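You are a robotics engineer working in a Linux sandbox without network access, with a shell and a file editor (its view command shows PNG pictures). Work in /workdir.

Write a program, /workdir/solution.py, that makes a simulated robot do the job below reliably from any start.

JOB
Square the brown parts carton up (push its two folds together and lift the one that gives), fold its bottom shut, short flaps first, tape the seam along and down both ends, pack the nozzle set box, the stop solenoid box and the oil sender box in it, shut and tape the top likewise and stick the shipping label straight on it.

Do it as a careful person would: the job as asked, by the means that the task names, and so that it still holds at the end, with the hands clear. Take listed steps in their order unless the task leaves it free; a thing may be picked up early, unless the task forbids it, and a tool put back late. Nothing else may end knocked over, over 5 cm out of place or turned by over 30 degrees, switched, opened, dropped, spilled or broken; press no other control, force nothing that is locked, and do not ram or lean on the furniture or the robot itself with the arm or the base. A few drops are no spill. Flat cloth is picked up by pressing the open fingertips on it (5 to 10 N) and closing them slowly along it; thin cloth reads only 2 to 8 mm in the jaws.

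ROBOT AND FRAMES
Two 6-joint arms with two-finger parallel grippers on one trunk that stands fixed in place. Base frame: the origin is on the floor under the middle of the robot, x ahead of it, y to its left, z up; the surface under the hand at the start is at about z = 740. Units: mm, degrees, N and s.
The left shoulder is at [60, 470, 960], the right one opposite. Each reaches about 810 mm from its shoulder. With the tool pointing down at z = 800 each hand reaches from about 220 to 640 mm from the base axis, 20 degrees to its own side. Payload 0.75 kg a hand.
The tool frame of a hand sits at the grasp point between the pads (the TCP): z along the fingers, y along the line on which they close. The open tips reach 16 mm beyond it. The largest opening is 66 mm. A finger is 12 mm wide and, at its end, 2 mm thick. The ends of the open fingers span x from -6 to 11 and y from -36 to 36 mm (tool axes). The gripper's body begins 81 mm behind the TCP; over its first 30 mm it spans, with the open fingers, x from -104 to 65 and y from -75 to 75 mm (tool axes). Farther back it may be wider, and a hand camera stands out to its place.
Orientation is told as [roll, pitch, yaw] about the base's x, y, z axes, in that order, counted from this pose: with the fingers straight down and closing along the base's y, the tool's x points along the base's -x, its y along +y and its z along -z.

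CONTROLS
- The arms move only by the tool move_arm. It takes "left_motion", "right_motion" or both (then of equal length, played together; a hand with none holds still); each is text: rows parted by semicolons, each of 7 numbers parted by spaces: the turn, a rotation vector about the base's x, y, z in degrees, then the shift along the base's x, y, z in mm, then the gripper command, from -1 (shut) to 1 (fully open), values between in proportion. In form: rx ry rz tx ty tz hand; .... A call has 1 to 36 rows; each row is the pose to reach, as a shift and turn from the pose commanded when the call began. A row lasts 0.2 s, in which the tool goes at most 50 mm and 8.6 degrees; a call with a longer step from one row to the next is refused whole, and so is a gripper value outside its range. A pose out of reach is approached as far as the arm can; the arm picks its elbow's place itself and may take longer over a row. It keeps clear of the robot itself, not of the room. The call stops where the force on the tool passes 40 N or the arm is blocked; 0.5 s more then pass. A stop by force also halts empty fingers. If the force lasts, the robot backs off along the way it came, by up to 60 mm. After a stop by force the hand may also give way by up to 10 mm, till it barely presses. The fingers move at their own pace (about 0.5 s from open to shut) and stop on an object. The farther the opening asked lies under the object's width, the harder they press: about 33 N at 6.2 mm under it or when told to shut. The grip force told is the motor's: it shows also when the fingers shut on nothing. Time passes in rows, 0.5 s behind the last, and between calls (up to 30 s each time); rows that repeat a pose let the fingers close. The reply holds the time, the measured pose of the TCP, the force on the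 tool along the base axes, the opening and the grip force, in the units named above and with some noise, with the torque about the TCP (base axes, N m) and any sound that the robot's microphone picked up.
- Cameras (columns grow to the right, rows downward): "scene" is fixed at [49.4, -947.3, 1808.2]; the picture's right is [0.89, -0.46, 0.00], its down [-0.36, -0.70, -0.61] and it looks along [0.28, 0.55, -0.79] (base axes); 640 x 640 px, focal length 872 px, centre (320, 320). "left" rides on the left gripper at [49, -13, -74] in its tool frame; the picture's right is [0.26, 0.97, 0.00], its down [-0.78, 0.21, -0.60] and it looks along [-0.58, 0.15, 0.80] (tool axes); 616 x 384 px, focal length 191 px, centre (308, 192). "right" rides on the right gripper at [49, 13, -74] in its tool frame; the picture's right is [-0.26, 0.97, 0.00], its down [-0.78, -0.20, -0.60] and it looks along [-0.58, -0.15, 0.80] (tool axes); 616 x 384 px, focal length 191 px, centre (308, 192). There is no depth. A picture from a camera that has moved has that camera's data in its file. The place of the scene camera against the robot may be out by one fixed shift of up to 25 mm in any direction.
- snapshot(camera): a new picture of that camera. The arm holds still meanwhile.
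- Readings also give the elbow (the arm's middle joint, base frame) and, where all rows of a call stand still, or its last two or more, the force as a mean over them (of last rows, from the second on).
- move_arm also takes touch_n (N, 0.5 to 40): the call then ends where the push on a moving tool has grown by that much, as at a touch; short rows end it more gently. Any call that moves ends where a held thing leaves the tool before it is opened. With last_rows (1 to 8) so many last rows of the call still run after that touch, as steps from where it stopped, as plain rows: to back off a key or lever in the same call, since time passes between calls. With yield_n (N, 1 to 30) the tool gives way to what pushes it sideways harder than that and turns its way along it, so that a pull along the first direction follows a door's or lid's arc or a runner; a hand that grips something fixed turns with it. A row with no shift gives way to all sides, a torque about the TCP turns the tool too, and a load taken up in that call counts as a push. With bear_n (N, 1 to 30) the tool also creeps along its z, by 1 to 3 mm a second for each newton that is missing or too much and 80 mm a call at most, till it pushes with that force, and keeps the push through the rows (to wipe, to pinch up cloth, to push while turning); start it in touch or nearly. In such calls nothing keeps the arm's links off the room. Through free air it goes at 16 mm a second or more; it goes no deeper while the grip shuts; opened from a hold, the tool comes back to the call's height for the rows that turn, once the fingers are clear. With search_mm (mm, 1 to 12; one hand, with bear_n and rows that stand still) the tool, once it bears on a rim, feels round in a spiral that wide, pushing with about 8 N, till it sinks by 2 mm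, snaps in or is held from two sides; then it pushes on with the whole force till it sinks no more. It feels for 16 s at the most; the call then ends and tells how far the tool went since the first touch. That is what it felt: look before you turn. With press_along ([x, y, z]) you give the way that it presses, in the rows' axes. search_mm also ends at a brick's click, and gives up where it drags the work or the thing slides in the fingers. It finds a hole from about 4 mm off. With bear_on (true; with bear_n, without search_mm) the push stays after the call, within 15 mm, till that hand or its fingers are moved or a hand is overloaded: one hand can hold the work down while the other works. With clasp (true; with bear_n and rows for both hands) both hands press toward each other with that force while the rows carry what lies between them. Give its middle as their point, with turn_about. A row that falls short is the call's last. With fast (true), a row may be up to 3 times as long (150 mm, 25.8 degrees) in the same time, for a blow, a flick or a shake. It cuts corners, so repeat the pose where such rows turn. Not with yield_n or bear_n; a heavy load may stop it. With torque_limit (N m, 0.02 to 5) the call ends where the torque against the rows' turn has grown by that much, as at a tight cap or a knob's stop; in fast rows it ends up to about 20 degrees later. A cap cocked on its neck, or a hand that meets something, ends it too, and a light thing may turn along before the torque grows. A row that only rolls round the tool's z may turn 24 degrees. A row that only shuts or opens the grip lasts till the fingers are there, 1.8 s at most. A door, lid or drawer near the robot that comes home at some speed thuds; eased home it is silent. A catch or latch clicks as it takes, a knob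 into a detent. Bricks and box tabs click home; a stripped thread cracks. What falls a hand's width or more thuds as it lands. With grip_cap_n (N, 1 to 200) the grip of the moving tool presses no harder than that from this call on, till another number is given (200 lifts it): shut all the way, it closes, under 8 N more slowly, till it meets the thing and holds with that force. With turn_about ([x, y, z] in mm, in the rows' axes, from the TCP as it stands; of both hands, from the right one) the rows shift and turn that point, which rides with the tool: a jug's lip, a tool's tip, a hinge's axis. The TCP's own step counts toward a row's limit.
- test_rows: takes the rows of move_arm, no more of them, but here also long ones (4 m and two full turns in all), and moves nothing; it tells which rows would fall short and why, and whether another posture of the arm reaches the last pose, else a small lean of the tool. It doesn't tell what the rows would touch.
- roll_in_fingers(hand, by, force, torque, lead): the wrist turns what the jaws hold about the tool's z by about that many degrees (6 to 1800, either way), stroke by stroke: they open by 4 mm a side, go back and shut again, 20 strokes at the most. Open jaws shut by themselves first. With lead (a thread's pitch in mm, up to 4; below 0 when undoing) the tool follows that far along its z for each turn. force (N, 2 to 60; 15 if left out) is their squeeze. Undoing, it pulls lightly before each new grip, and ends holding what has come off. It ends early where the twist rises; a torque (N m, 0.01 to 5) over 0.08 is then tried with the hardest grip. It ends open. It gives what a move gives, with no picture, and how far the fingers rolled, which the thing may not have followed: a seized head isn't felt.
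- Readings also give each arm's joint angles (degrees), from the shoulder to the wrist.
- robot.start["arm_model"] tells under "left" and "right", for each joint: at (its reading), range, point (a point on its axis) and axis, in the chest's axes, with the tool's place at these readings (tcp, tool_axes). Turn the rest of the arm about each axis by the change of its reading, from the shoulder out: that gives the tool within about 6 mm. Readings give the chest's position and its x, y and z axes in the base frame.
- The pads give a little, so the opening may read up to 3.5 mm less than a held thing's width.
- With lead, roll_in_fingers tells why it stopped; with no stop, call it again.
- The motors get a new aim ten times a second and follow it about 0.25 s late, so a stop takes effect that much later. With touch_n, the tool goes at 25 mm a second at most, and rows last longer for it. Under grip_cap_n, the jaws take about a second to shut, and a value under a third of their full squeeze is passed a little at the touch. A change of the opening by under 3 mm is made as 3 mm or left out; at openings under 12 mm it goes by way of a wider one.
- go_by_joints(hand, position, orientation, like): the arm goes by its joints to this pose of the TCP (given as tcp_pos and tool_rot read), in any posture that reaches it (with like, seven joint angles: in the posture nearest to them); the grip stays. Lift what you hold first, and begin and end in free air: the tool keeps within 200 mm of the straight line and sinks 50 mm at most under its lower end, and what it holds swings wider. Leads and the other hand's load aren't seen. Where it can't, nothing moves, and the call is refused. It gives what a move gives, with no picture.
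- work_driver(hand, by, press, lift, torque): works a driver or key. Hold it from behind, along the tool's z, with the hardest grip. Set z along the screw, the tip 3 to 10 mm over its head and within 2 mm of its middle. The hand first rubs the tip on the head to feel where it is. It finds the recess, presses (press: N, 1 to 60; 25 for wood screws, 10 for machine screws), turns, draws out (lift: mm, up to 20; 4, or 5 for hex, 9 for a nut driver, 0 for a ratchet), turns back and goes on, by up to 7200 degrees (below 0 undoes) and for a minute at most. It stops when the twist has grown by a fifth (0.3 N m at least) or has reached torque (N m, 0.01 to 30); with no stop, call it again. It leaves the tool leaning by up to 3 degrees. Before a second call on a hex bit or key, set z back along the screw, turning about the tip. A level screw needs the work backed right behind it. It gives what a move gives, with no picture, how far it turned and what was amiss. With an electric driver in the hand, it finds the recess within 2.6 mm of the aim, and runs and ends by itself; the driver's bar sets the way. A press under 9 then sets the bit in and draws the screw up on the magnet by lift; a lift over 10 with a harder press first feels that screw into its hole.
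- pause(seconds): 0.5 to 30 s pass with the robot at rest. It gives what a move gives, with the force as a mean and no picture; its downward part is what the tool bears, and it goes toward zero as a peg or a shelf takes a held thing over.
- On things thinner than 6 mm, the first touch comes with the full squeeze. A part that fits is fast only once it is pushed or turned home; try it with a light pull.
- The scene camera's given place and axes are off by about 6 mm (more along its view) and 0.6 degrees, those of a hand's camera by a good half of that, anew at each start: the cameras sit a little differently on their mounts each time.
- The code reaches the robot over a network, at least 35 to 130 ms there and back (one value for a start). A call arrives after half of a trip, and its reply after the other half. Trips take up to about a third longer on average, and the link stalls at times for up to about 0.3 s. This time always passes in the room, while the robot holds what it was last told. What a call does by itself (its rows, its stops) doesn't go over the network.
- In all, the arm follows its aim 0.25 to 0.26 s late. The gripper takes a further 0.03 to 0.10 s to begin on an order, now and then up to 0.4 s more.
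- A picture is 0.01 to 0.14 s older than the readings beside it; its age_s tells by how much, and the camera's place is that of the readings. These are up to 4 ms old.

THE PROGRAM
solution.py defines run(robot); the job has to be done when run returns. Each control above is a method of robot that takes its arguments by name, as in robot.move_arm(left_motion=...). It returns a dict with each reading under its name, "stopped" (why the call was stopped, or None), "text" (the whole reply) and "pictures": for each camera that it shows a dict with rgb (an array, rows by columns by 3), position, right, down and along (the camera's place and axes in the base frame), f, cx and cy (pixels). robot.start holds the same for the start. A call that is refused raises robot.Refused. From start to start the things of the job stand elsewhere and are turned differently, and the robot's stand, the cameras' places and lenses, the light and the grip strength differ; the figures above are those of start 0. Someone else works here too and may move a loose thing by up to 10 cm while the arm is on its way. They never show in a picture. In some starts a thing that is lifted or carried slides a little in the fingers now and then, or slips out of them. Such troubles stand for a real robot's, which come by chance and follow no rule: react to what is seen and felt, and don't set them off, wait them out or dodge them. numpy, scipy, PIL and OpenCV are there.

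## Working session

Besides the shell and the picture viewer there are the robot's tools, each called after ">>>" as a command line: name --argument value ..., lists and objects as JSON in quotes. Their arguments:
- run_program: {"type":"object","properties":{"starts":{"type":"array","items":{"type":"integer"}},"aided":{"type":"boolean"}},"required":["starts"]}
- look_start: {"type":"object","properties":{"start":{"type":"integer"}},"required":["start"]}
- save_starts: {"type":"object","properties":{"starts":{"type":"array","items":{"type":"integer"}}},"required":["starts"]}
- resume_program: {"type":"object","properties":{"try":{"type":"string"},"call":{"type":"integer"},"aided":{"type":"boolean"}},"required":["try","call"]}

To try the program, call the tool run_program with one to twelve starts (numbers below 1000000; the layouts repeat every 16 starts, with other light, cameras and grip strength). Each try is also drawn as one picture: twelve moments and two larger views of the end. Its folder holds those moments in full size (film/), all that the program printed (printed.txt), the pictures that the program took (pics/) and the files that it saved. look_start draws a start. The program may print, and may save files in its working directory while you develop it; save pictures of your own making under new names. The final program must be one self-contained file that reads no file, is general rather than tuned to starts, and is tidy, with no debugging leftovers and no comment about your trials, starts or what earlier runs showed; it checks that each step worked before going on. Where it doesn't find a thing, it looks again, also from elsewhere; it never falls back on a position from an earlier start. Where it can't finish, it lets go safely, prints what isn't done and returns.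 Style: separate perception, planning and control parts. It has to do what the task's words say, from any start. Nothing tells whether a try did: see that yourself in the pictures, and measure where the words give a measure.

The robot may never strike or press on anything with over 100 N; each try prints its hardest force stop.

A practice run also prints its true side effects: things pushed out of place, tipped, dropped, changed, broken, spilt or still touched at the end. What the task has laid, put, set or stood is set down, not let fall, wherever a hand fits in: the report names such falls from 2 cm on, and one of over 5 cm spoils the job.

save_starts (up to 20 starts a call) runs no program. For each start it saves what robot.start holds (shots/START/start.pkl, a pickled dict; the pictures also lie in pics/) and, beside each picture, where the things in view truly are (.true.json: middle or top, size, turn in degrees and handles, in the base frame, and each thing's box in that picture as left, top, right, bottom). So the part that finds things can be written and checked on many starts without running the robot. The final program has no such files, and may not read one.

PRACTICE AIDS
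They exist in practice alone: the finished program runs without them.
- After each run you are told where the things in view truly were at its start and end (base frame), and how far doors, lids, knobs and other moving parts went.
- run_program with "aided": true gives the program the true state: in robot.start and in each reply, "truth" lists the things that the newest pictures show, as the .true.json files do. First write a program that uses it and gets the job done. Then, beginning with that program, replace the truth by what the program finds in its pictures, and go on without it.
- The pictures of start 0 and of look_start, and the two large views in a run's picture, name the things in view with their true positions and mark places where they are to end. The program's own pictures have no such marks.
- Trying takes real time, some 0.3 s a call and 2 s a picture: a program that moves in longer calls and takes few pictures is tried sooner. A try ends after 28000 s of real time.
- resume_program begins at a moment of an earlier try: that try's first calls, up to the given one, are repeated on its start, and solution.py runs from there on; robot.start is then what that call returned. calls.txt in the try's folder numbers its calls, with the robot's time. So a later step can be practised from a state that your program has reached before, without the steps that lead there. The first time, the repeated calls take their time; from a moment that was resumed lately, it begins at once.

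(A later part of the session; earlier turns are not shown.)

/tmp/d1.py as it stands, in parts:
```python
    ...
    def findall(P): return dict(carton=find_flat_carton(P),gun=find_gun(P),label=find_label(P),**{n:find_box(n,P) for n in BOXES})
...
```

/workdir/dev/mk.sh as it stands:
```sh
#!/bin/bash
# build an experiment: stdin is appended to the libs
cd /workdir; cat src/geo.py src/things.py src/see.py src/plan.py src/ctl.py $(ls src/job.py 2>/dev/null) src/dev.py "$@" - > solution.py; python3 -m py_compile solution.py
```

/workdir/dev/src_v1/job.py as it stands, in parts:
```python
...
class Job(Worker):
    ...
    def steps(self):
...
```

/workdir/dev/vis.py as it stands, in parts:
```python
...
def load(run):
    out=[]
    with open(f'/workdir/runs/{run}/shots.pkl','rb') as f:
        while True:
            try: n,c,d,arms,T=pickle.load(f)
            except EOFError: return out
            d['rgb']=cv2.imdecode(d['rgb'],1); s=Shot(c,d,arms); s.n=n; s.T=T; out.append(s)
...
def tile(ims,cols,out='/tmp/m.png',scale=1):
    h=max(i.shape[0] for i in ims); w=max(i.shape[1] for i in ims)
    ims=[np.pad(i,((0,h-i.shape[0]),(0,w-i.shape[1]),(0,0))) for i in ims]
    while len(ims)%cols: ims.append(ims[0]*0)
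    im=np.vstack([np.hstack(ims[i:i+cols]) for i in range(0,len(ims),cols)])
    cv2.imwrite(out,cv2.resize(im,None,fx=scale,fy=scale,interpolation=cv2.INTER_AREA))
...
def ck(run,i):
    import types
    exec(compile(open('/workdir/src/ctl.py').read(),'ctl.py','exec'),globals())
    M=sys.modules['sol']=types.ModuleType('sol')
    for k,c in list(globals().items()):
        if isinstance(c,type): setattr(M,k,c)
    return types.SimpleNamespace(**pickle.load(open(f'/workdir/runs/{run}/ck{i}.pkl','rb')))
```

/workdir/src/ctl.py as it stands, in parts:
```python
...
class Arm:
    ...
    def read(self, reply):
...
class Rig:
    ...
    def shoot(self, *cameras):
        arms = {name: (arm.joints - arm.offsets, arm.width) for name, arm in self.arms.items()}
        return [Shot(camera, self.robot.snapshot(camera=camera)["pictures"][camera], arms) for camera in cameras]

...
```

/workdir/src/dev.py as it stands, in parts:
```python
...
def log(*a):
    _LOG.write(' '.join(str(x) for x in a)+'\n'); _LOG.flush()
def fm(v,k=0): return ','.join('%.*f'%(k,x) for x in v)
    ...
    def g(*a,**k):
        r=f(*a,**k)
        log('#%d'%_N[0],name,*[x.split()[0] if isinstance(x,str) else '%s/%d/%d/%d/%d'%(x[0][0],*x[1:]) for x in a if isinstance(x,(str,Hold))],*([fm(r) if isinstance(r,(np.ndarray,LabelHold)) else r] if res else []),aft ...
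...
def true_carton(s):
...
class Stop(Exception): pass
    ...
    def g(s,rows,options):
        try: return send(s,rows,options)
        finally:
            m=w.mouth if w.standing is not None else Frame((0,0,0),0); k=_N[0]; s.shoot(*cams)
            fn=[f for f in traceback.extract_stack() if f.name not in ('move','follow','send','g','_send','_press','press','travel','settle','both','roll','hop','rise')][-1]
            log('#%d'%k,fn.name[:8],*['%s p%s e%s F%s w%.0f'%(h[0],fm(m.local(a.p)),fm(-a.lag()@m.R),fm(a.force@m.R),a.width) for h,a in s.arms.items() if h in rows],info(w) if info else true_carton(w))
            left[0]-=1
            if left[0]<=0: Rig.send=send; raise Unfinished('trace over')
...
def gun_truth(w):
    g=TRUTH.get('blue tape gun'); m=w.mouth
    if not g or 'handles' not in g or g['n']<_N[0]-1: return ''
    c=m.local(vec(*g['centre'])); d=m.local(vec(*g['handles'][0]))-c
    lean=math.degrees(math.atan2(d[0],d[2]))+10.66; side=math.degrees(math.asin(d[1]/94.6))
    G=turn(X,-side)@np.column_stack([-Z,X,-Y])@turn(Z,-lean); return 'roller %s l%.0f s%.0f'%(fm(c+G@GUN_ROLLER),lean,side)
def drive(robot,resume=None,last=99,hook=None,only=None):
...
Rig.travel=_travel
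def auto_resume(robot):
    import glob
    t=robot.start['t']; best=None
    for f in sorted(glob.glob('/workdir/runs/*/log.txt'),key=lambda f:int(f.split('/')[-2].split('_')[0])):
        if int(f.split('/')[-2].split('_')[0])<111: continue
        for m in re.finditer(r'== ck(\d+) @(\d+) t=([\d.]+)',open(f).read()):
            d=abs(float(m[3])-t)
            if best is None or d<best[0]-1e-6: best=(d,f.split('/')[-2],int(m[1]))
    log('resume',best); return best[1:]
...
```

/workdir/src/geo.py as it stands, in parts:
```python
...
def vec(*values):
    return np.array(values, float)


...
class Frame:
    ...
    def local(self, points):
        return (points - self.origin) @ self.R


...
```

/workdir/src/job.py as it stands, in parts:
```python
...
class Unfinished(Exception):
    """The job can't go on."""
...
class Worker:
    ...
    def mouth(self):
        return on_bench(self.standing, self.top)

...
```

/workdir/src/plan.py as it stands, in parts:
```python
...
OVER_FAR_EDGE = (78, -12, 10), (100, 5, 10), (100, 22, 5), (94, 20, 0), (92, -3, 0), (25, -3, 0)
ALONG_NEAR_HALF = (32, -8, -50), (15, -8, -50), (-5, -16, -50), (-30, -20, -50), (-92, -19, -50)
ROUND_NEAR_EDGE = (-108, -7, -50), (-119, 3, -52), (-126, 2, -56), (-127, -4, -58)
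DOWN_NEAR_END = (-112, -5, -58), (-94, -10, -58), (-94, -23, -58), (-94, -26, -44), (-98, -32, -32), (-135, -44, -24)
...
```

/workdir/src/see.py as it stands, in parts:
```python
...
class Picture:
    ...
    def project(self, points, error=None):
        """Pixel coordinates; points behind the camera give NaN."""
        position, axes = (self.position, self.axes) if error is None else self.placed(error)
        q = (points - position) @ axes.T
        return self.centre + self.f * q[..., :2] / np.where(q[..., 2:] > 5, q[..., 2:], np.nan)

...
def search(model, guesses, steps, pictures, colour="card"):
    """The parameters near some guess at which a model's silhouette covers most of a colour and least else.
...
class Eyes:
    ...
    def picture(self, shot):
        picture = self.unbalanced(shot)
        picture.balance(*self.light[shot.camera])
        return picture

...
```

View /tmp/m.png

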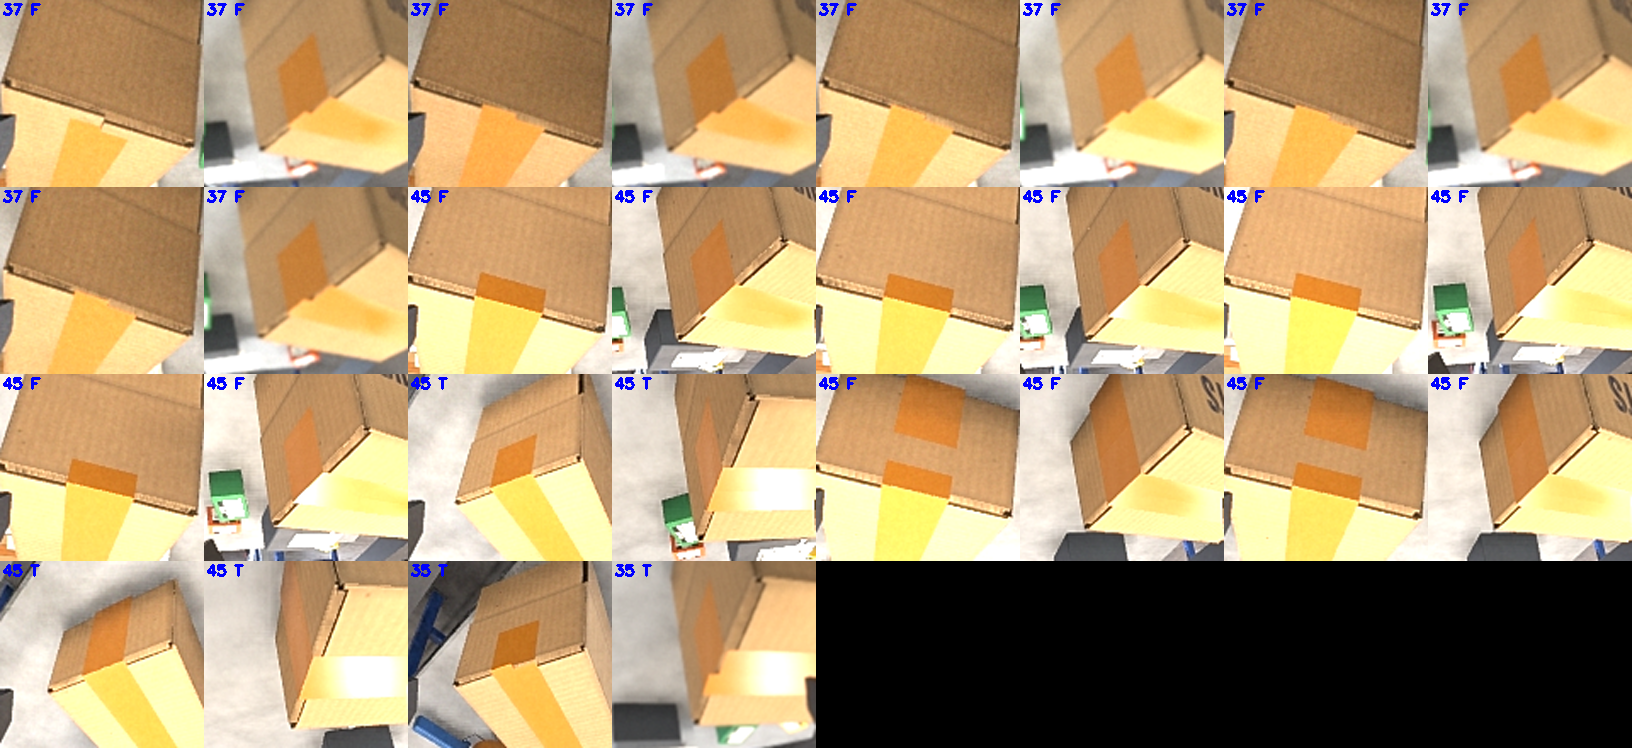

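```bash
cd /workdir; grep -H "== ck5 \|== ck14 " runs/122_start*/log.txt | cut -c6-60; python3 - <<'EOF'
s=open('/workdir/src/dev.py').read()
i=s.index('def auto_resume')
s=s[:i]+'''def auto_resume(robot,*cands):
    t=robot.start['t']; best=None
    for run,k in cands:
        m=re.search(r'== ck%d @(\\d+) t=([\\d.]+)'%k,open('/workdir/runs/%s/log.txt'%run).read()); d=abs(float(m[2])+0.8-t)
        if best is None or d<best[0]: best=(d,run,k)
    log('resume',best); return best[1:]
def edge_trace(stop=True,which=None):
    global roll
    roll0=roll
    def roll(w,gun,*steps,**o):
        if steps[0] not in (which or (ROUND_NEAR_EDGE[0],DOWN_NEAR_END[0])): return roll0(w,gun,*steps,**o)
        out=[]
        for s in steps:
            roll0(w,gun,s,**o); snd=re.findall('snap|rip',' '.join(l for l in w.rig.reply['text'].split('\\n') if 'heard' in l)); w.rig.shoot('scene'); g=gun_truth(w).split()
            rd=w.mouth.local(w.right.p+w.right.R@gun.roller)
            out.append('%s[%s]>%s%s'%(fm(s[:2]),fm(rd[::2]),g[1]+g[2] if g else '?',''.join(x[0].upper() for x in snd)))
        log('  EDGE',' '.join(out),'|',fm(w.standing[:3]),true_carton(w))
        if stop and steps[0]==DOWN_NEAR_END[0]: raise Unfinished('x')
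'''
open('/workdir/src/dev.py','w').write(s)
EOF
dev/mk.sh <<'EOF'
def run(robot):
    edge_trace(which=(ALONG_NEAR_HALF[0],ROUND_NEAR_EDGE[0],DOWN_NEAR_END[0])); r=auto_resume(robot,('122_start37',5),('122_start45',5)); drive(robot,resume=r,last=r[1])
EOF
```

```text
122_start35/log.txt:== ck5 @115 t=177.0 tape_seam
122_start35/log.txt:== ck14 @391 t=648.0 tape_seam
122_start37/log.txt:== ck5 @174 t=272.4 tape_seam
122_start41/log.txt:== ck5 @133 t=225.6 tape_seam
122_start41/log.txt:== ck14 @358 t=629.0 tape_seam
122_start42/log.txt:== ck5 @176 t=279.8 tape_seam
122_start42/log.txt:== ck14 @401 t=692.5 tape_seam
122_start45/log.txt:== ck5 @155 t=231.7 tape_seam
122_start45/log.txt:== ck14 @647 t=1093.2 tape_seam
122_start47/log.txt:== ck5 @227 t=326.9 tape_seam
122_start47/log.txt:== ck14 @460 t=726.7 tape_seam
```

>>> resume_program --try "122_start37" --call 174 --aided true

```text
start 37: the program ran to its end; ended at 377 s after 69 calls; force stops 1, the hardest at 40 N; side effects: pk carton front bottom is still touched; pk gun is still touched; picture: runs/123_start37/film.png
truly, at the start (base frame, mm): brown parts carton middle [382.0, -45.0, 742.0], turned -88.0 degrees; nozzle set box middle [345.0, 104.0, 756.0], turned -179.0 degrees; brown parts carton inside top [338.0, -47.0, 813.0], turned -88.0 degrees; stop solenoid box middle [615.0, 76.0, 762.0], turned -102.0 degrees; oil sender box middle [303.0, 340.0, 760.0], turned 41.0 degrees; shipping label middle [485.0, 244.0, 815.0], turned -80.0 degrees; brown parts carton back bottom flap middle [301.0, -188.0, 751.0], turned to 0.0 degrees (shut 90.0, open 0.0); brown parts carton back wall middle [388.0, -185.0, 751.0], turned to 178.0 degrees (shut 90.0, open 0.0); brown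 parts carton front bottom flap middle [296.0, -48.0, 742.0], turned to 0.0 degrees (shut 90.0, open 0.0); brown parts carton left bottom flap middle [299.0, -18.0, 748.0], turned to 0.0 degrees (shut 90.0, open 0.0); brown parts carton left wall middle [381.0, -15.0, 748.0], turned to 2.0 degrees (shut 90.0, open 0.0); brown parts carton back top flap middle [474.0, -182.0, 751.0], turned to 0.0 degrees (shut 90.0, open 0.0); label feeder middle [517.0, 250.0, 777.0], turned -80.0 degrees; brown parts carton front top flap middle [469.0, -42.0, 742.0], turned to 0.0 degrees (shut 90.0, open 0.0); brown parts carton left top flap middle [464.0, -12.0, 748.0], turned to 0.0 degrees (shut 90.0, open 0.0); blue tape gun middle [450.0, -396.0, 769.0], turned -1.0 degrees
truly, at the end (base frame, mm): brown parts carton middle [387.0, 4.0, 861.0], turned 156.0 degrees; nozzle set box middle [337.0, 238.0, 756.0], turned -180.0 degrees; brown parts carton inside top [358.0, -62.0, 906.0], turned 156.0 degrees; stop solenoid box middle [546.0, 117.0, 762.0], turned -91.0 degrees; oil sender box middle [303.0, 340.0, 760.0], turned 41.0 degrees; shipping label middle [485.0, 244.0, 815.0], turned -80.0 degrees; brown parts carton front bottom flap middle [373.0, -29.0, 912.0], turned to 90.6 degrees (shut 90.0, open 0.0); brown parts carton left bottom flap middle [417.0, -87.0, 904.0], turned to 96.6 degrees (shut 90.0, open 0.0); blue tape gun middle [215.0, 0.0, 1016.0], turned -29.0 degrees; brown parts carton back bottom flap middle [339.0, -93.0, 912.0], turned to 90.3 degrees (shut 90.0, open 0.0); brown parts carton right bottom flap middle [295.0, -35.0, 904.0], turned to 97.4 degrees (shut 90.0, open 0.0); brown parts carton back wall middle [324.0, -125.0, 861.0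], turned to 92.2 degrees (shut 90.0, open 0.0); brown parts carton right wall middle [263.0, -20.0, 861.0], turned to 87.8 degrees (shut 90.0, open 0.0); brown parts carton front top flap middle [387.0, 3.0, 775.0], turned to 0.6 degrees (shut 90.0, open 0.0); brown parts carton right top flap middle [263.0, -19.0, 779.0], turned to 0.0 degrees (shut 90.0, open 0.0); label feeder middle [517.0, 250.0, 777.0], turned -80.0 degrees
truly, parts that move: brown parts carton back bottom flap turns from 90 (shut) to 0 (open) degrees: 0 at the start, 0 to 90.6 on the way, 90.3 at the end; brown parts carton back wall turns from 90 (shut) to 0 (open) degrees: 178 at the start, 45 to 178 on the way, 92.2 at the end; brown parts carton front bottom flap turns from 90 (shut) to 0 (open) degrees: 0 at the start, 0 to 90.6 on the way, 90.6 at the end; brown parts carton left bottom flap turns from 90 (shut) to 0 (open) degrees: 0 at the start, 0 to 172 on the way, 96.6 at the end; brown parts carton left wall turns from 90 (shut) to 0 (open) degrees: 2 at the start, 2 to 135 on the way, 87.7 at the end; brown parts carton back top flap turns from 90 (shut) to 0 (open) degrees: 0 at the start, -2.1 to 1.7 on the way, 1.7 at the end; brown parts carton front top flap turns from 90 (shut) to 0 (open) degrees: 0 at the start, -1.1 to 2.8 on the way, 0.6 at the end; brown parts carton left top flap turns from 90 (shut) to 0 (open) degrees: 0 at the start, 0 to 0 on the way, 0 at the end
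```

>>> resume_program --try "122_start45" --call 155 --aided true

```text
start 45: the program ran to its end; ended at 328 s after 67 calls; force stops 0; side effects: pk carton front bottom is still touched; pk gun is still touched; picture: runs/124_start45/film.png
truly, at the start (base frame, mm): brown parts carton middle [337.0, -33.0, 742.0], turned -20.0 degrees; nozzle set box middle [323.0, 403.0, 756.0], turned 137.0 degrees; brown parts carton inside top [322.0, -75.0, 813.0], turned -20.0 degrees; stop solenoid box middle [543.0, 161.0, 762.0], turned -83.0 degrees; oil sender box middle [401.0, 122.0, 760.0], turned 15.0 degrees; shipping label middle [382.0, 253.0, 815.0], turned -98.0 degrees; label feeder middle [414.0, 249.0, 777.0], turned -98.0 degrees; brown parts carton left bottom flap middle [281.0, -100.0, 748.0], turned to 0.0 degrees (shut 90.0, open 0.0); brown parts carton front bottom flap middle [307.0, -114.0, 742.0], turned to 0.0 degrees (shut 90.0, open 0.0); brown parts carton left wall middle [309.0, -23.0, 748.0], turned to 2.0 degrees (shut 90.0, open 0.0); brown parts carton back bottom flap middle [439.0, -163.0, 751.0], turned to 0.0 degrees (shut 90.0, open 0.0); brown parts carton back wall middle [469.0, -82.0, 751.0], turned to 178.0 degrees (shut 90.0, open 0.0); brown parts carton left top flap middle [338.0, 55.0, 748.0], turned to 0.0 degrees (shut 90.0, open 0.0); brown parts carton front top flap middle [367.0, 48.0, 742.0], turned to 0.0 degrees (shut 90.0, open 0.0); brown parts carton back top flap middle [499.0, -1.0, 751.0], turned to 0.0 degrees (shut 90.0, open 0.0); blue tape gun middle [431.0, -341.0, 769.0], turned -10.0 degrees
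truly, at the end (base frame, mm): nozzle set box middle [323.0, 403.0, 756.0], turned 137.0 degrees; brown parts carton inside top [367.0, -75.0, 906.0], turned 160.0 degrees; stop solenoid box middle [543.0, 161.0, 762.0], turned -83.0 degrees; oil sender box middle [556.0, 255.0, 760.0], turned -1.0 degrees; shipping label middle [382.0, 253.0, 815.0], turned -98.0 degrees; brown parts carton front bottom flap middle [379.0, -41.0, 911.0], turned to 90.9 degrees (shut 90.0, open 0.0); blue tape gun middle [219.0, -20.0, 1053.0], turned -22.0 degrees; brown parts carton left bottom flap middle [429.0, -98.0, 903.0], turned to 99.0 degrees (shut 90.0, open 0.0); brown parts carton back bottom flap middle [354.0, -109.0, 912.0], turned to 90.8 degrees (shut 90.0, open 0.0); brown parts carton right bottom flap middle [304.0, -52.0, 903.0], turned to 98.8 degrees (shut 90.0, open 0.0); brown parts carton left wall middle [462.0, -110.0, 861.0], turned to 90.0 degrees (shut 90.0, open 0.0); brown parts carton back wall middle [342.0, -142.0, 861.0], turned to 90.0 degrees (shut 90.0, open 0.0); brown parts carton right wall middle [271.0, -40.0, 861.0], turned to 90.0 degrees (shut 90.0, open 0.0); brown parts carton back top flap middle [342.0, -142.0, 775.0], turned to 0.1 degrees (shut 90.0, open 0.0); brown parts carton right top flap middle [271.0, -40.0, 779.0], turned to -0.0 degrees (shut 90.0, open 0.0); label feeder middle [414.0, 249.0, 777.0], turned -98.0 degrees
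truly, parts that move: brown parts carton left bottom flap turns from 90 (shut) to 0 (open) degrees: 0 at the start, 0 to 172 on the way, 99 at the end; brown parts carton front bottom flap turns from 90 (shut) to 0 (open) degrees: 0 at the start, 0 to 91 on the way, 90.9 at the end; brown parts carton left wall turns from 90 (shut) to 0 (open) degrees: 2 at the start, 2 to 135 on the way, 90 at the end; brown parts carton back bottom flap turns from 90 (shut) to 0 (open) degrees: 0 at the start, 0 to 91 on the way, 90.8 at the end; brown parts carton back wall turns from 90 (shut) to 0 (open) degrees: 178 at the start, 45 to 178 on the way, 90 at the end; brown parts carton left top flap turns from 90 (shut) to 0 (open) degrees: 0 at the start, 0 to 0.4 on the way, 0.3 at the end; brown parts carton front top flap turns from 90 (shut) to 0 (open) degrees: 0 at the start, 0 to 2.6 on the way, 0.4 at the end; brown parts carton back top flap turns from 90 (shut) to 0 (open) degrees: 0 at the start, -2.4 to 2 on the way, 0.1 at the end
```

```bash
cd /workdir; for d in runs/12[34]_*; do echo $d; grep "resume\|EDGE\|held_gun\|MISHAP" $d/log.txt; done
```

```text
runs/123_start37
resume (0.6999999999999886, '122_start37', 5)
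#199 find_held_gun -0,2,3,-1,3,-1 
  EDGE 32,-8[38,8]>37,3,9l-53R 15,-8[23,6]>24,2,9l-54 -5,-16[4,-1]>10,2,9l-57R -30,-20[-21,-5]>-10,-1,9l-59R -92,-19[-84,-5]>-74,0,8l-58RR | 355,-59,-24 true 356,-62,-26 b90 f91 l97 r97
  EDGE -108,-7[-106,-2]>-96,-2,10l-56R -119,3[-121,-1]>-133,-8,-8l-48 -126,2[-126,0]>-137,-5,-7l-52 -127,-4[-128,-6]>-138,-7,-16l-54 | 355,-59,-24 true  b90 f91 l97 r97
  EDGE -112,-5[-113,-9]>-123,-5,-17l-54 -94,-10[-101,-15]>-117,-7,-29l-51R -94,-23[-100,-26]>-117,-9,-41l-50 -94,-26[-98,-32]>-119,-9,-43l-37S -98,-32[-101,-35]>-125,-8,-41l-25 -135,-44[-135,-45]>-160,-8,-49l-17 | 355,-59,-24 true 356,-60,-26 b90 f91 l97 r97
runs/124_start45
resume (0.6999999999999886, '122_start45', 5)
#178 find_held_gun 0,2,6,0,4,0 
  EDGE 32,-8[38,4]>43,-8,9l-55R 15,-8[22,3]>28,-7,8l-55R -5,-16[5,1]>13,-8,8l-57R -30,-20[-20,-3]>-8,-7,8l-59R -92,-19[-83,-4]>-70,-7,8l-59RR | 355,-64,-21 true 354,-72,-22 b91 f91 l99 r99 w90
  EDGE -108,-7[-104,-0]>-93,-10,8l-56 -119,3[-120,3]>-116,-13,3l-53 -126,2[-126,2]>-124,-11,1l-57 -127,-4[-126,-4]>-123,-10,-4l-60 | 355,-64,-21 true 354,-72,-21 b91 f91 l99 r99 w90
  EDGE -112,-5[-116,-9]>-115,-8,-12l-58 -94,-10[-106,-6]>-109,-10,-11l-57R -94,-23[-104,-10]>-103,-9,-12l-60 -94,-26[-104,-8]>-103,-10,-9l-46 -98,-32[-105,-4]>-103,-9,-6l-34 -135,-44[-126,-14]>-103,-8,-7l-35 | 355,-64,-21 true 366,-75,-20 b91 f91 l99 r99 w90
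```

```bash
cd /workdir; sed -i "s/w.rig.shoot('scene'); g=gun_truth(w).split()/w.rig.shoot(*(('right','left') if s[0] in (32,-92,-126) else ()),'scene'); g=gun_truth(w).split()/" src/dev.py; dev/mk.sh <<'EOF'
def run(robot):
    edge_trace(which=((32,22,-55),ALONG_NEAR_HALF[0],ROUND_NEAR_EDGE[0],DOWN_NEAR_END[0])); r=auto_resume(robot,('122_start37',5),('122_start45',5)); drive(robot,resume=r,last=r[1])
EOF
```

```text
(no output)
```

>>> resume_program --try "122_start45" --call 155 --aided true

```text
start 45: the program ran to its end; ended at 329 s after 76 calls; force stops 0; side effects: pk carton front bottom is still touched; pk gun is still touched; picture: runs/125_start45/film.png
truly, at the start (base frame, mm): brown parts carton middle [337.0, -33.0, 742.0], turned -20.0 degrees; nozzle set box middle [323.0, 403.0, 756.0], turned 137.0 degrees; brown parts carton inside top [322.0, -75.0, 813.0], turned -20.0 degrees; stop solenoid box middle [543.0, 161.0, 762.0], turned -83.0 degrees; oil sender box middle [401.0, 122.0, 760.0], turned 15.0 degrees; shipping label middle [382.0, 253.0, 815.0], turned -98.0 degrees; label feeder middle [414.0, 249.0, 777.0], turned -98.0 degrees; brown parts carton left bottom flap middle [281.0, -100.0, 748.0], turned to 0.0 degrees (shut 90.0, open 0.0); brown parts carton front bottom flap middle [307.0, -114.0, 742.0], turned to 0.0 degrees (shut 90.0, open 0.0); brown parts carton left wall middle [309.0, -23.0, 748.0], turned to 2.0 degrees (shut 90.0, open 0.0); brown parts carton back bottom flap middle [439.0, -163.0, 751.0], turned to 0.0 degrees (shut 90.0, open 0.0); brown parts carton back wall middle [469.0, -82.0, 751.0], turned to 178.0 degrees (shut 90.0, open 0.0); brown parts carton left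 top flap middle [338.0, 55.0, 748.0], turned to 0.0 degrees (shut 90.0, open 0.0); brown parts carton front top flap middle [367.0, 48.0, 742.0], turned to 0.0 degrees (shut 90.0, open 0.0); brown parts carton back top flap middle [499.0, -1.0, 751.0], turned to 0.0 degrees (shut 90.0, open 0.0); blue tape gun middle [431.0, -341.0, 769.0], turned -10.0 degrees
truly, at the end (base frame, mm): brown parts carton middle [391.0, -7.0, 861.0], turned 159.0 degrees; nozzle set box middle [323.0, 403.0, 756.0], turned 137.0 degrees; brown parts carton inside top [366.0, -74.0, 906.0], turned 159.0 degrees; stop solenoid box middle [543.0, 161.0, 762.0], turned -83.0 degrees; oil sender box middle [556.0, 255.0, 760.0], turned -1.0 degrees; shipping label middle [382.0, 253.0, 815.0], turned -98.0 degrees; brown parts carton front bottom flap middle [378.0, -40.0, 911.0], turned to 90.9 degrees (shut 90.0, open 0.0); blue tape gun middle [219.0, -21.0, 1054.0], turned -22.0 degrees; brown parts carton left bottom flap middle [428.0, -98.0, 903.0], turned to 99.0 degrees (shut 90.0, open 0.0); brown parts carton back bottom flap middle [353.0, -108.0, 912.0], turned to 90.7 degrees (shut 90.0, open 0.0); brown parts carton right bottom flap middle [303.0, -51.0, 903.0], turned to 98.8 degrees (shut 90.0, open 0.0); brown parts carton left wall middle [461.0, -110.0, 861.0], turned to 89.9 degrees (shut 90.0, open 0.0); brown parts carton back wall middle [340.0, -142.0, 861.0], turned to 90.1 degrees (shut 90.0, open 0.0); brown parts carton right wall middle [270.0, -39.0, 861.0], turned to 89.9 degrees (shut 90.0, open 0.0); brown parts carton back top flap middle [340.0, -142.0, 775.0], turned to -0.2 degrees (shut 90.0, open 0.0); brown parts carton right top flap middle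 [270.0, -39.0, 779.0], turned to -0.0 degrees (shut 90.0, open 0.0)
truly, parts that move: brown parts carton left bottom flap turns from 90 (shut) to 0 (open) degrees: 0 at the start, 0 to 99 on the way, 99 at the end; brown parts carton front bottom flap turns from 90 (shut) to 0 (open) degrees: 0 at the start, 0 to 91 on the way, 90.9 at the end; brown parts carton left wall turns from 90 (shut) to 0 (open) degrees: 2 at the start, 2 to 90.3 on the way, 89.9 at the end; brown parts carton back bottom flap turns from 90 (shut) to 0 (open) degrees: 0 at the start, 0 to 91 on the way, 90.7 at the end; brown parts carton back wall turns from 90 (shut) to 0 (open) degrees: 178 at the start, 89.7 to 178 on the way, 90.1 at the end; brown parts carton left top flap turns from 90 (shut) to 0 (open) degrees: 0 at the start, 0 to 0.3 on the way, 0.3 at the end; brown parts carton front top flap turns from 90 (shut) to 0 (open) degrees: 0 at the start, 0 to 0.4 on the way, 0.4 at the end; brown parts carton back top flap turns from 90 (shut) to 0 (open) degrees: 0 at the start, -0.2 to 1.9 on the way, -0.2 at the end
```

```bash
cd /workdir; grep "EDGE" runs/125_*/log.txt | cut -c1-200; cat > /tmp/a.py <<'EOF'
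exec(open('/workdir/dev/vis.py').read())
S=load('125_start45'); w=ck('125_start45',5)
R=[i for i,s in enumerate(S) if s.camera=='right']; ims=[]
for i in (R[-4],R[-1]):
    ims+=[S[i].data['rgb'][:,:,::-1],S[i+1].data['rgb'][:,:,::-1]]
    c=w.eyes.picture(S[i+2]).project(vec(300,-50,960)[None])[0].astype(int)
    ims.append(cv2.resize(S[i+2].data['rgb'][c[1]-80:c[1]+80,c[0]-110:c[0]+110,::-1],None,fx=2.4,fy=2.4,interpolation=cv2.INTER_CUBIC))
tile(ims,3)
EOF
python3 /tmp/a.py
```

```text
  EDGE 32,22[32,22]>32,-14,20l-56 | 355,-64,-21 true 354,-72,-21 b91 f91 l99 r99 w90
  EDGE 32,-8[38,5]>42,-11,9l-55R 15,-8[23,5]>28,-11,9l-55R -5,-16[5,2]>14,-8,9l-57R -30,-20[-21,-5]>-7,-9,7l-59R -92,-19[-85,-5]>-68,-10,9l-60RR | 355,-64,-21 true 354,-72,-21 b91 f91 l99 r99 w90
  EDGE -108,-7[-104,-2]>-89,-10,9l-58 -119,3[-120,3]>-118,-15,0l-52R -126,2[-127,1]>-125,-12,-1l-56 -127,-4[-128,-5]>-126,-11,-7l-58 | 355,-64,-21 true 354,-72,-21 b91 f91 l99 r99 w90
  EDGE -112,-5[-116,-9]>-116,-10,-12l-58R -94,-10[-106,-5]>-109,-11,-12l-56 -94,-23[-104,-9]>-105,-12,-13l-58 -94,-26[-105,-7]>-103,-11,-8l-46 -98,-32[-105,-3]>-104,-11,-6l-34 -135,-44[-126,-13]>-104,
```

View /tmp/m.png

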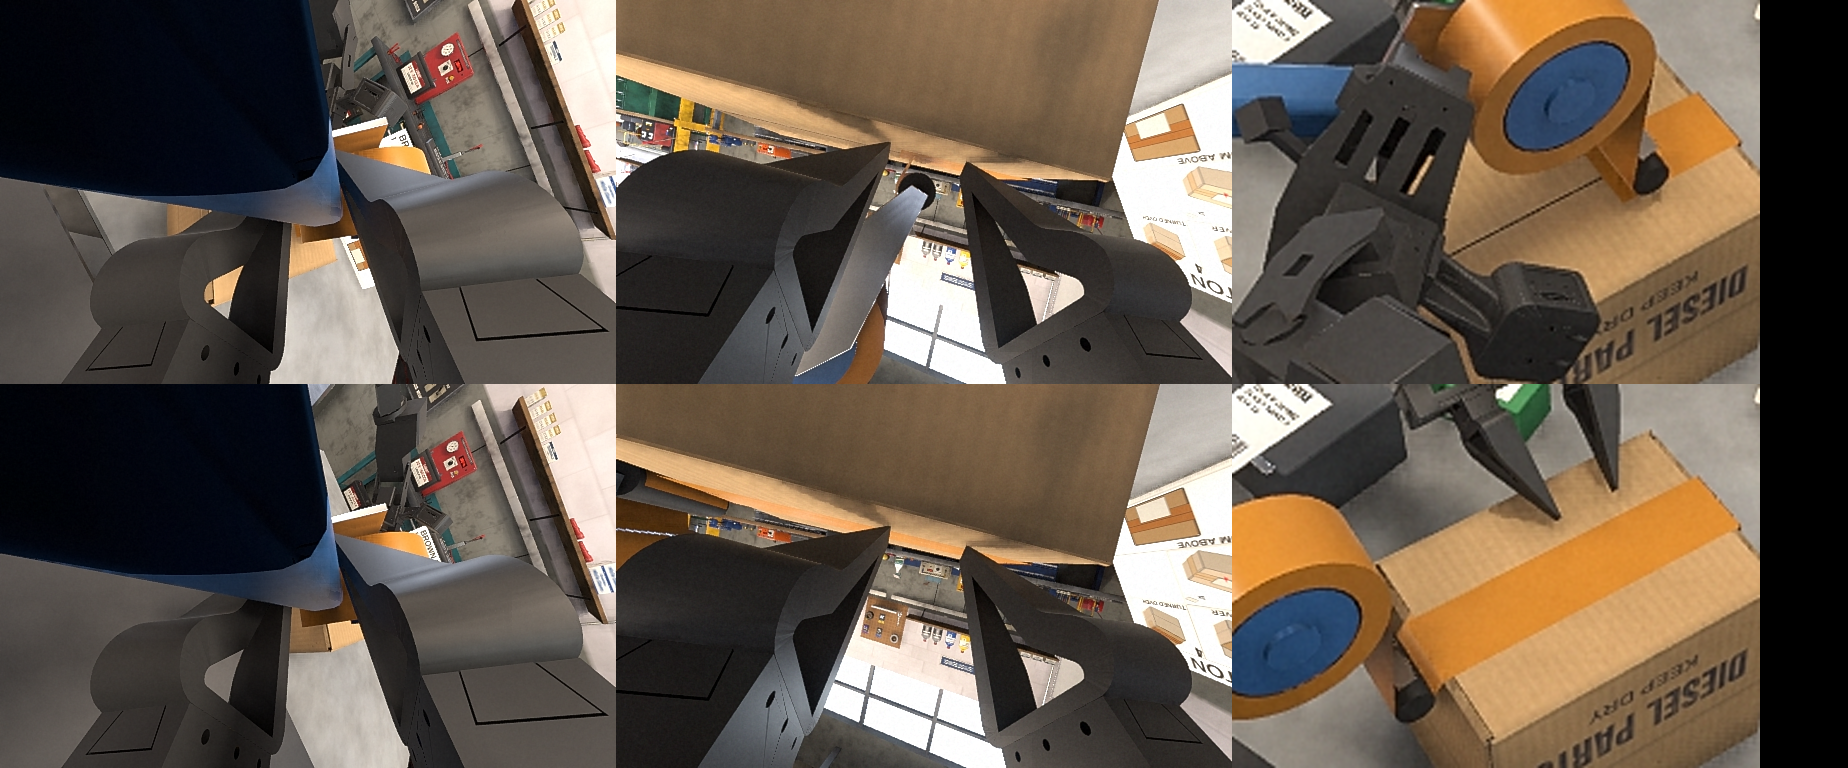

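```bash
cd /workdir; dev/mk.sh <<'EOF'
def run(robot):
    global roll
    r=auto_resume(robot,('122_start37',5),('122_start35',14),('111_start30',5),('122_start41',14))
    edge_trace(which=((32,22,-55),ALONG_NEAR_HALF[0],ROUND_NEAR_EDGE[0],DOWN_NEAR_END[0])+(((100,-40,10),OVER_FAR_EDGE[0]) if r[1]==14 else ()))
    r1=roll
    def roll(w,gun,*steps,**o):
        if steps[0]==(100,-40,10) and r[1]==14: a=steps[1][0]; steps=(steps[0],(90,-40,10),(82,-40,10),(a,-40,10),(a,-33,10),(a,-26,10),(a,-18,10))
        r1(w,gun,*steps,**o)
    drive(robot,resume=r,last=r[1])
EOF
```

```text
(no output)
```

>>> resume_program --try "122_start37" --call 174 --aided true

```text
start 37: the program ran to its end; ended at 377 s after 77 calls; force stops 0; side effects: pk carton front bottom is still touched; pk gun is still touched; picture: runs/126_start37/film.png
truly, at the start (base frame, mm): brown parts carton middle [382.0, -45.0, 742.0], turned -88.0 degrees; nozzle set box middle [345.0, 104.0, 756.0], turned -179.0 degrees; brown parts carton inside top [338.0, -47.0, 813.0], turned -88.0 degrees; stop solenoid box middle [615.0, 76.0, 762.0], turned -102.0 degrees; oil sender box middle [303.0, 340.0, 760.0], turned 41.0 degrees; shipping label middle [485.0, 244.0, 815.0], turned -80.0 degrees; brown parts carton back bottom flap middle [301.0, -188.0, 751.0], turned to 0.0 degrees (shut 90.0, open 0.0); brown parts carton back wall middle [388.0, -185.0, 751.0], turned to 178.0 degrees (shut 90.0, open 0.0); brown parts carton front bottom flap middle [296.0, -48.0, 742.0], turned to 0.0 degrees (shut 90.0, open 0.0); brown parts carton left bottom flap middle [299.0, -18.0, 748.0], turned to 0.0 degrees (shut 90.0, open 0.0); brown parts carton left wall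 middle [381.0, -15.0, 748.0], turned to 2.0 degrees (shut 90.0, open 0.0); brown parts carton back top flap middle [474.0, -182.0, 751.0], turned to 0.0 degrees (shut 90.0, open 0.0); label feeder middle [517.0, 250.0, 777.0], turned -80.0 degrees; brown parts carton front top flap middle [469.0, -42.0, 742.0], turned to 0.0 degrees (shut 90.0, open 0.0); brown parts carton left top flap middle [464.0, -12.0, 748.0], turned to 0.0 degrees (shut 90.0, open 0.0); blue tape gun middle [450.0, -396.0, 769.0], turned -1.0 degrees
truly, at the end (base frame, mm): brown parts carton middle [386.0, 5.0, 861.0], turned 156.0 degrees; nozzle set box middle [337.0, 238.0, 756.0], turned -180.0 degrees; brown parts carton inside top [358.0, -60.0, 906.0], turned 156.0 degrees; stop solenoid box middle [546.0, 117.0, 762.0], turned -91.0 degrees; oil sender box middle [303.0, 340.0, 760.0], turned 41.0 degrees; shipping label middle [485.0, 244.0, 815.0], turned -80.0 degrees; brown parts carton front bottom flap middle [372.0, -27.0, 912.0], turned to 90.6 degrees (shut 90.0, open 0.0); blue tape gun middle [216.0, -3.0, 1016.0], turned -28.0 degrees; brown parts carton back bottom flap middle [339.0, -92.0, 912.0], turned to 90.2 degrees (shut 90.0, open 0.0); brown parts carton right bottom flap middle [294.0, -34.0, 904.0], turned to 97.4 degrees (shut 90.0, open 0.0); brown parts carton back wall middle [324.0, -124.0, 861.0], turned to 92.0 degrees (shut 90.0, open 0.0); brown parts carton right wall middle [262.0, -19.0, 861.0], turned to 88.0 degrees (shut 90.0, open 0.0); brown parts carton front top flap middle [386.0, 5.0, 775.0], turned to 0.9 degrees (shut 90.0, open 0.0); brown parts carton right top flap middle [262.0, -19.0, 779.0], turned to 0.0 degrees (shut 90.0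, open 0.0); label feeder middle [517.0, 250.0, 777.0], turned -80.0 degrees; leaflet middle [773.0, -207.0, 873.0], turned -86.0 degrees
truly, parts that move: brown parts carton back bottom flap turns from 90 (shut) to 0 (open) degrees: 0 at the start, 0 to 90.3 on the way, 90.2 at the end; brown parts carton back wall turns from 90 (shut) to 0 (open) degrees: 178 at the start, 91.6 to 178 on the way, 92 at the end; brown parts carton front bottom flap turns from 90 (shut) to 0 (open) degrees: 0 at the start, 0 to 90.6 on the way, 90.6 at the end; brown parts carton left bottom flap turns from 90 (shut) to 0 (open) degrees: 0 at the start, 0 to 96.6 on the way, 96.6 at the end; brown parts carton left wall turns from 90 (shut) to 0 (open) degrees: 2 at the start, 2 to 88.4 on the way, 88 at the end; brown parts carton back top flap turns from 90 (shut) to 0 (open) degrees: 0 at the start, 0 to 1.7 on the way, 1.7 at the end; brown parts carton front top flap turns from 90 (shut) to 0 (open) degrees: 0 at the start, -0.6 to 1.4 on the way, 0.9 at the end; brown parts carton left top flap turns from 90 (shut) to 0 (open) degrees: 0 at the start, 0 to 0 on the way, 0 at the end
```

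>>> resume_program --try "122_start35" --call 391 --aided true

```text
start 35: the program ran to its end; ended at 750 s after 100 calls; force stops 0; side effects: pk carton front top is still touched; pk gun is still touched; picture: runs/127_start35/film.png
truly, at the start (base frame, mm): brown parts carton middle [437.0, -37.0, 742.0], turned -67.0 degrees; nozzle set box middle [332.0, 293.0, 756.0], turned 116.0 degrees; brown parts carton inside top [396.0, -55.0, 813.0], turned -67.0 degrees; stop solenoid box middle [436.0, 280.0, 762.0], turned -118.0 degrees; oil sender box middle [577.0, 84.0, 760.0], turned 177.0 degrees; shipping label middle [570.0, 246.0, 815.0], turned -113.0 degrees; brown parts carton left bottom flap middle [349.0, -43.0, 748.0], turned to 0.0 degrees (shut 90.0, open 0.0); brown parts carton front bottom flap middle [357.0, -72.0, 742.0], turned to 0.0 degrees (shut 90.0, open 0.0); brown parts carton back bottom flap middle [413.0, -200.0, 751.0], turned to 0.0 degrees (shut 90.0, open 0.0); brown parts carton left wall middle [425.0, -10.0, 748.0], turned to 2.0 degrees (shut 90.0, open 0.0); brown parts carton back wall middle [492.0, -166.0, 751.0], turned to 178.0 degrees (shut 90.0, open 0.0); brown parts carton left top flap middle [500.0, 23.0, 748.0], turned to 0.0 degrees (shut 90.0, open 0.0); brown parts carton front top flap middle [516.0, -3.0, 742.0], turned to 0.0 degrees (shut 90.0, open 0.0); brown parts carton back top flap middle [571.0, -131.0, 751.0], turned to 0.0 degrees (shut 90.0, open 0.0); blue tape gun middle [439.0, -383.0, 769.0], turned -1.0 degrees; label feeder middle [601.0, 233.0, 777.0], turned -113.0 degrees
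truly, at the end (base frame, mm): brown parts carton middle [388.0, 2.0, 792.0], turned -20.0 degrees; shipping label middle [570.0, 246.0, 815.0], turned -113.0 degrees; brown parts carton front top flap middle [376.0, -31.0, 843.0], turned to 90.3 degrees (shut 90.0, open 0.0); blue tape gun middle [225.0, -30.0, 937.0], turned -25.0 degrees; brown parts carton back top flap middle [358.0, -101.0, 843.0], turned to 90.2 degrees (shut 90.0, open 0.0); brown parts carton left top flap middle [305.0, -43.0, 839.0], turned to 90.0 degrees (shut 90.0, open 0.0); brown parts carton right wall middle [463.0, -101.0, 792.0], turned to 87.3 degrees (shut 90.0, open 0.0); brown parts carton left wall middle [271.0, -32.0, 792.0], turned to 87.3 degrees (shut 90.0, open 0.0); label feeder middle [601.0, 233.0, 777.0], turned -113.0 degrees; leaflet middle [799.0, -112.0, 873.0], turned -94.0 degrees
truly, parts that move: brown parts carton left bottom flap turns from 90 (shut) to 0 (open) degrees: 0 at the start, 0 to 172 on the way, 89.7 at the end; brown parts carton front bottom flap turns from 90 (shut) to 0 (open) degrees: 0 at the start, -1.5 to 90.5 on the way, 90 at the end; brown parts carton back bottom flap turns from 90 (shut) to 0 (open) degrees: 0 at the start, -1.5 to 90.5 on the way, 90 at the end; brown parts carton left wall turns from 90 (shut) to 0 (open) degrees: 2 at the start, 2 to 135 on the way, 87.3 at the end; brown parts carton back wall turns from 90 (shut) to 0 (open) degrees: 178 at the start, 45 to 178 on the way, 92.7 at the end; brown parts carton left top flap turns from 90 (shut) to 0 (open) degrees: 0 at the start, 0 to 135.1 on the way, 90 at the end; brown parts carton front top flap turns from 90 (shut) to 0 (open) degrees: 0 at the start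, -116.3 to 90.7 on the way, 90.3 at the end; brown parts carton back top flap turns from 90 (shut) to 0 (open) degrees: 0 at the start, -114.1 to 90.3 on the way, 90.2 at the end
```

>>> resume_program --try "111_start30" --call 189 --aided true

```text
start 30: the program ran to its end; ended at 441 s after 78 calls; force stops 0; side effects: pk carton right is still touched; pk carton right top is still touched; pk gun is still touched; pk carton left is still touched; picture: runs/128_start30/film.png
truly, at the start (base frame, mm): brown parts carton middle [485.0, -197.0, 742.0], turned -71.0 degrees; nozzle set box middle [360.0, -23.0, 756.0], turned -163.0 degrees; brown parts carton inside top [443.0, -212.0, 813.0], turned -71.0 degrees; stop solenoid box middle [532.0, 26.0, 762.0], turned -20.0 degrees; oil sender box middle [333.0, 110.0, 760.0], turned -141.0 degrees; shipping label middle [432.0, 165.0, 815.0], turned -108.0 degrees; brown parts carton left bottom flap middle [397.0, -196.0, 748.0], turned to 0.0 degrees (shut 90.0, open 0.0); brown parts carton front bottom flap middle [404.0, -226.0, 742.0], turned to 0.0 degrees (shut 90.0, open 0.0); label feeder middle [463.0, 155.0, 777.0], turned -108.0 degrees; brown parts carton back bottom flap middle [450.0, -358.0, 751.0], turned to 0.0 degrees (shut 90.0, open 0.0); brown parts carton left wall middle [475.0, -169.0, 748.0], turned to 2.0 degrees (shut 90.0, open 0.0); brown parts carton right bottom flap middle [464.0, -385.0, 744.0], turned to -0.0 degrees (shut 90.0, open 0.0); brown parts carton back wall middle [532.0, -329.0, 751.0], turned to 178.0 degrees (shut 90.0, open 0.0); brown parts carton right wall middle [542.0, -358.0, 744.0], turned to 2.0 degrees (shut 90.0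, open 0.0); brown parts carton left top flap middle [553.0, -141.0, 748.0], turned to 0.0 degrees (shut 90.0, open 0.0); brown parts carton front top flap middle [567.0, -169.0, 742.0], turned to 0.0 degrees (shut 90.0, open 0.0)
truly, at the end (base frame, mm): brown parts carton middle [277.0, 87.0, 861.0], turned -177.0 degrees; nozzle set box middle [369.0, 298.0, 756.0], turned 180.0 degrees; stop solenoid box middle [548.0, 267.0, 762.0], turned 0.0 degrees; oil sender box middle [281.0, 239.0, 760.0], turned -136.0 degrees; shipping label middle [432.0, 165.0, 815.0], turned -108.0 degrees; brown parts carton left wall middle [379.0, 20.0, 861.0], turned to 87.2 degrees (shut 90.0, open 0.0); brown parts carton left bottom flap middle [344.0, 20.0, 902.0], turned to 99.5 degrees (shut 90.0, open 0.0); blue tape gun middle [213.0, -45.0, 1018.0], turned -72.0 degrees; brown parts carton back bottom flap middle [276.0, -21.0, 913.0], turned to 89.1 degrees (shut 90.0, open 0.0); brown parts carton left top flap middle [379.0, 20.0, 779.0], turned to -0.0 degrees (shut 90.0, open 0.0); brown parts carton back wall middle [278.0, -56.0, 861.0], turned to 92.8 degrees (shut 90.0, open 0.0); brown parts carton front bottom flap middle [279.0, 52.0, 912.0], turned to 90.3 degrees (shut 90.0, open 0.0); brown parts carton right bottom flap middle [211.0, 11.0, 902.0], turned to 99.4 degrees (shut 90.0, open 0.0); brown parts carton back top flap middle [278.0, -57.0, 775.0], turned to -0.7 degrees (shut 90.0, open 0.0); brown parts carton right wall middle [176.0, 10.0, 861.0], turned to 87.2 degrees (shut 90.0, open 0.0); label feeder middle [463.0, 155.0, 777.0], turned -108.0 degrees
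truly, parts that move: brown parts carton left bottom flap turns from 90 (shut) to 0 (open) degrees: 0 at the start, 0 to 104.7 on the way, 99.5 at the end; brown parts carton front bottom flap turns from 90 (shut) to 0 (open) degrees: 0 at the start, 0 to 90.8 on the way, 90.3 at the end; brown parts carton back bottom flap turns from 90 (shut) to 0 (open) degrees: 0 at the start, 0 to 89.4 on the way, 89.1 at the end; brown parts carton left wall turns from 90 (shut) to 0 (open) degrees: 2 at the start, 2 to 90.1 on the way, 87.2 at the end; brown parts carton right bottom flap turns from 90 (shut) to 0 (open) degrees: -0 at the start, -0 to 99.6 on the way, 99.4 at the end; brown parts carton back wall turns from 90 (shut) to 0 (open) degrees: 178 at the start, 89.9 to 178 on the way, 92.8 at the end; brown parts carton right wall turns from 90 (shut) to 0 (open) degrees: 2 at the start, 2 to 89.9 on the way, 87.2 at the end; brown parts carton left top flap turns from 90 (shut) to 0 (open) degrees: 0 at the start, 0 to 0 on the way, -0 at the end
```

```bash
cd /workdir; for d in runs/12[678]_*; do echo $d; grep "resume\|EDGE\|held_gun\|MISHAP" $d/log.txt | sed 's/ b[0-9]* f[0-9]* .*//'; done
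```

```text
runs/126_start37
resume (0.6999999999999886, '122_start37', 5)
#198 find_held_gun 2,1,3,-1,3,-1 
  EDGE 32,22[31,21]>25,0,18l-54 | 355,-59,-24 true 355,-60,-26
  EDGE 32,-8[37,9]>35,2,10l-52R 15,-8[23,7]>23,-0,10l-54 -5,-16[4,2]>10,-0,10l-56R -30,-20[-20,-4]>-9,-1,10l-59R -92,-19[-84,-4]>-73,-1,9l-58RR | 355,-59,-24 true 355,-60,-26
  EDGE -108,-7[-105,-0]>-96,-3,9l-55R -119,3[-120,3]>-131,-7,-5l-48 -126,2[-127,1]>-137,-6,-7l-52 -127,-4[-128,-3]>-137,-4,-11l-54 | 355,-59,-24 true 355,-60,-26
  EDGE -112,-5[-111,-8]>-121,-5,-16l-54 -94,-10[-101,-13]>-118,-8,-28l-50R -94,-23[-100,-24]>-117,-8,-39l-50 -94,-26[-98,-30]>-120,-7,-42l-36S -98,-32[-101,-35]>-124,-10,-41l-25 -135,-44[-133,-45]>-156,-9,-49l-18 | 355,-59,-24 true 355,-60,-26
runs/127_start35
resume (0.599999999999909, '122_start35', 14)
#415 find_held_gun 2,-3,5,-1,2,-2 
  EDGE 100,-40[115,-44]>122,-2,-47l8R 90,-40[108,-44]>121,-2,-49l5 82,-40[101,-43]>121,-2,-50l3 74,-40[95,-44]>120,-2,-52l1SR 74,-33[94,-38]>120,-1,-47l1SR 74,-26[94,-32]>119,-1,-40l1 74,-18[94,-24]>120,-1,-33l1R | 359,-68,-19 true 366,-66,-17
  EDGE 78,-12[95,-17]>121,-4,-26l1 100,5[106,5]>120,-0,-1l6 100,22[99,18]>99,2,13l7 94,20[95,18]>98,2,13l1 92,-3[91,12]>83,0,11l5R 25,-3[28,13]>20,-4,12l4RR | 359,-68,-19 true 367,-66,-17
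  EDGE 32,22[32,23]>31,-9,12l-51 | 359,-68,-19 true 367,-66,-17
  EDGE 32,-8[39,9]>50,-4,10l-55R 15,-8[24,8]>36,-7,11l-55 -5,-16[6,3]>24,-5,11l-58R -30,-20[-19,-1]>2,-5,11l-60R -92,-19[-83,-2]>-61,-6,9l-59RR | 359,-68,-19 true 366,-66,-17
  EDGE -108,-7[-104,2]>-83,-8,11l-57 -119,3[-120,3]>-116,-19,-4l-50 -126,2[-127,2]>-122,-16,-5l-54 -127,-4[-128,-4]>-123,-16,-11l-56 | 359,-68,-19 true 367,-66,-17
  EDGE -112,-5[-117,-9]>-112,-18,-16l-56 -94,-10[-108,-14]>-113,-15,-29l-51 -94,-23[-107,-24]>-113,-15,-41l-50 -94,-26[-104,-30]>-115,-16,-45l-36S -98,-32[-106,-35]>-119,-17,-48l-24 -135,-44[-132,-48]>-145,-13,-58l-18 | 359,-68,-19 true 367,-66,-17
runs/128_start30
resume (0.19999999999998863, '111_start30', 5)
#214 find_held_gun -1,4,4,0,2,0 
  EDGE 32,22[32,23]>42,-4,16l-57S | 359,-65,-22 true 282,14,4
  EDGE 32,-8[32,-10]>40,-8,-19l-51 15,-8[22,-2]>31,-7,-10l-52 -5,-16[10,-7]>23,-6,-11l-55 -30,-20[-9,-4]>18,-6,7l-62 -92,-19[-32,-1]>8,-1,30l-70 | 359,-65,-22 true 270,12,1
  EDGE -108,-7[-103,0]>-81,-38,7l-57 -119,3[-116,8]>-104,-51,7l-55 -126,2[-121,10]>-113,-54,8l-58 -127,-4[-123,9]>-114,-51,7l-61 | 359,-65,-22 true 278,15,3
  EDGE -112,-5[-110,-4]>-106,-72,-3l-59 -94,-10[-93,-12]>-90,-74,-10l-58 -94,-23[-90,-18]>-85,-77,-14l-60 -94,-26[-92,-28]>-91,-88,-24l-45 -98,-32[-97,-34]>-98,-92,-28l-32 -135,-44[-125,-42]>-124,-105,-29l-27 | 359,-65,-22 true 278,15,3
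```

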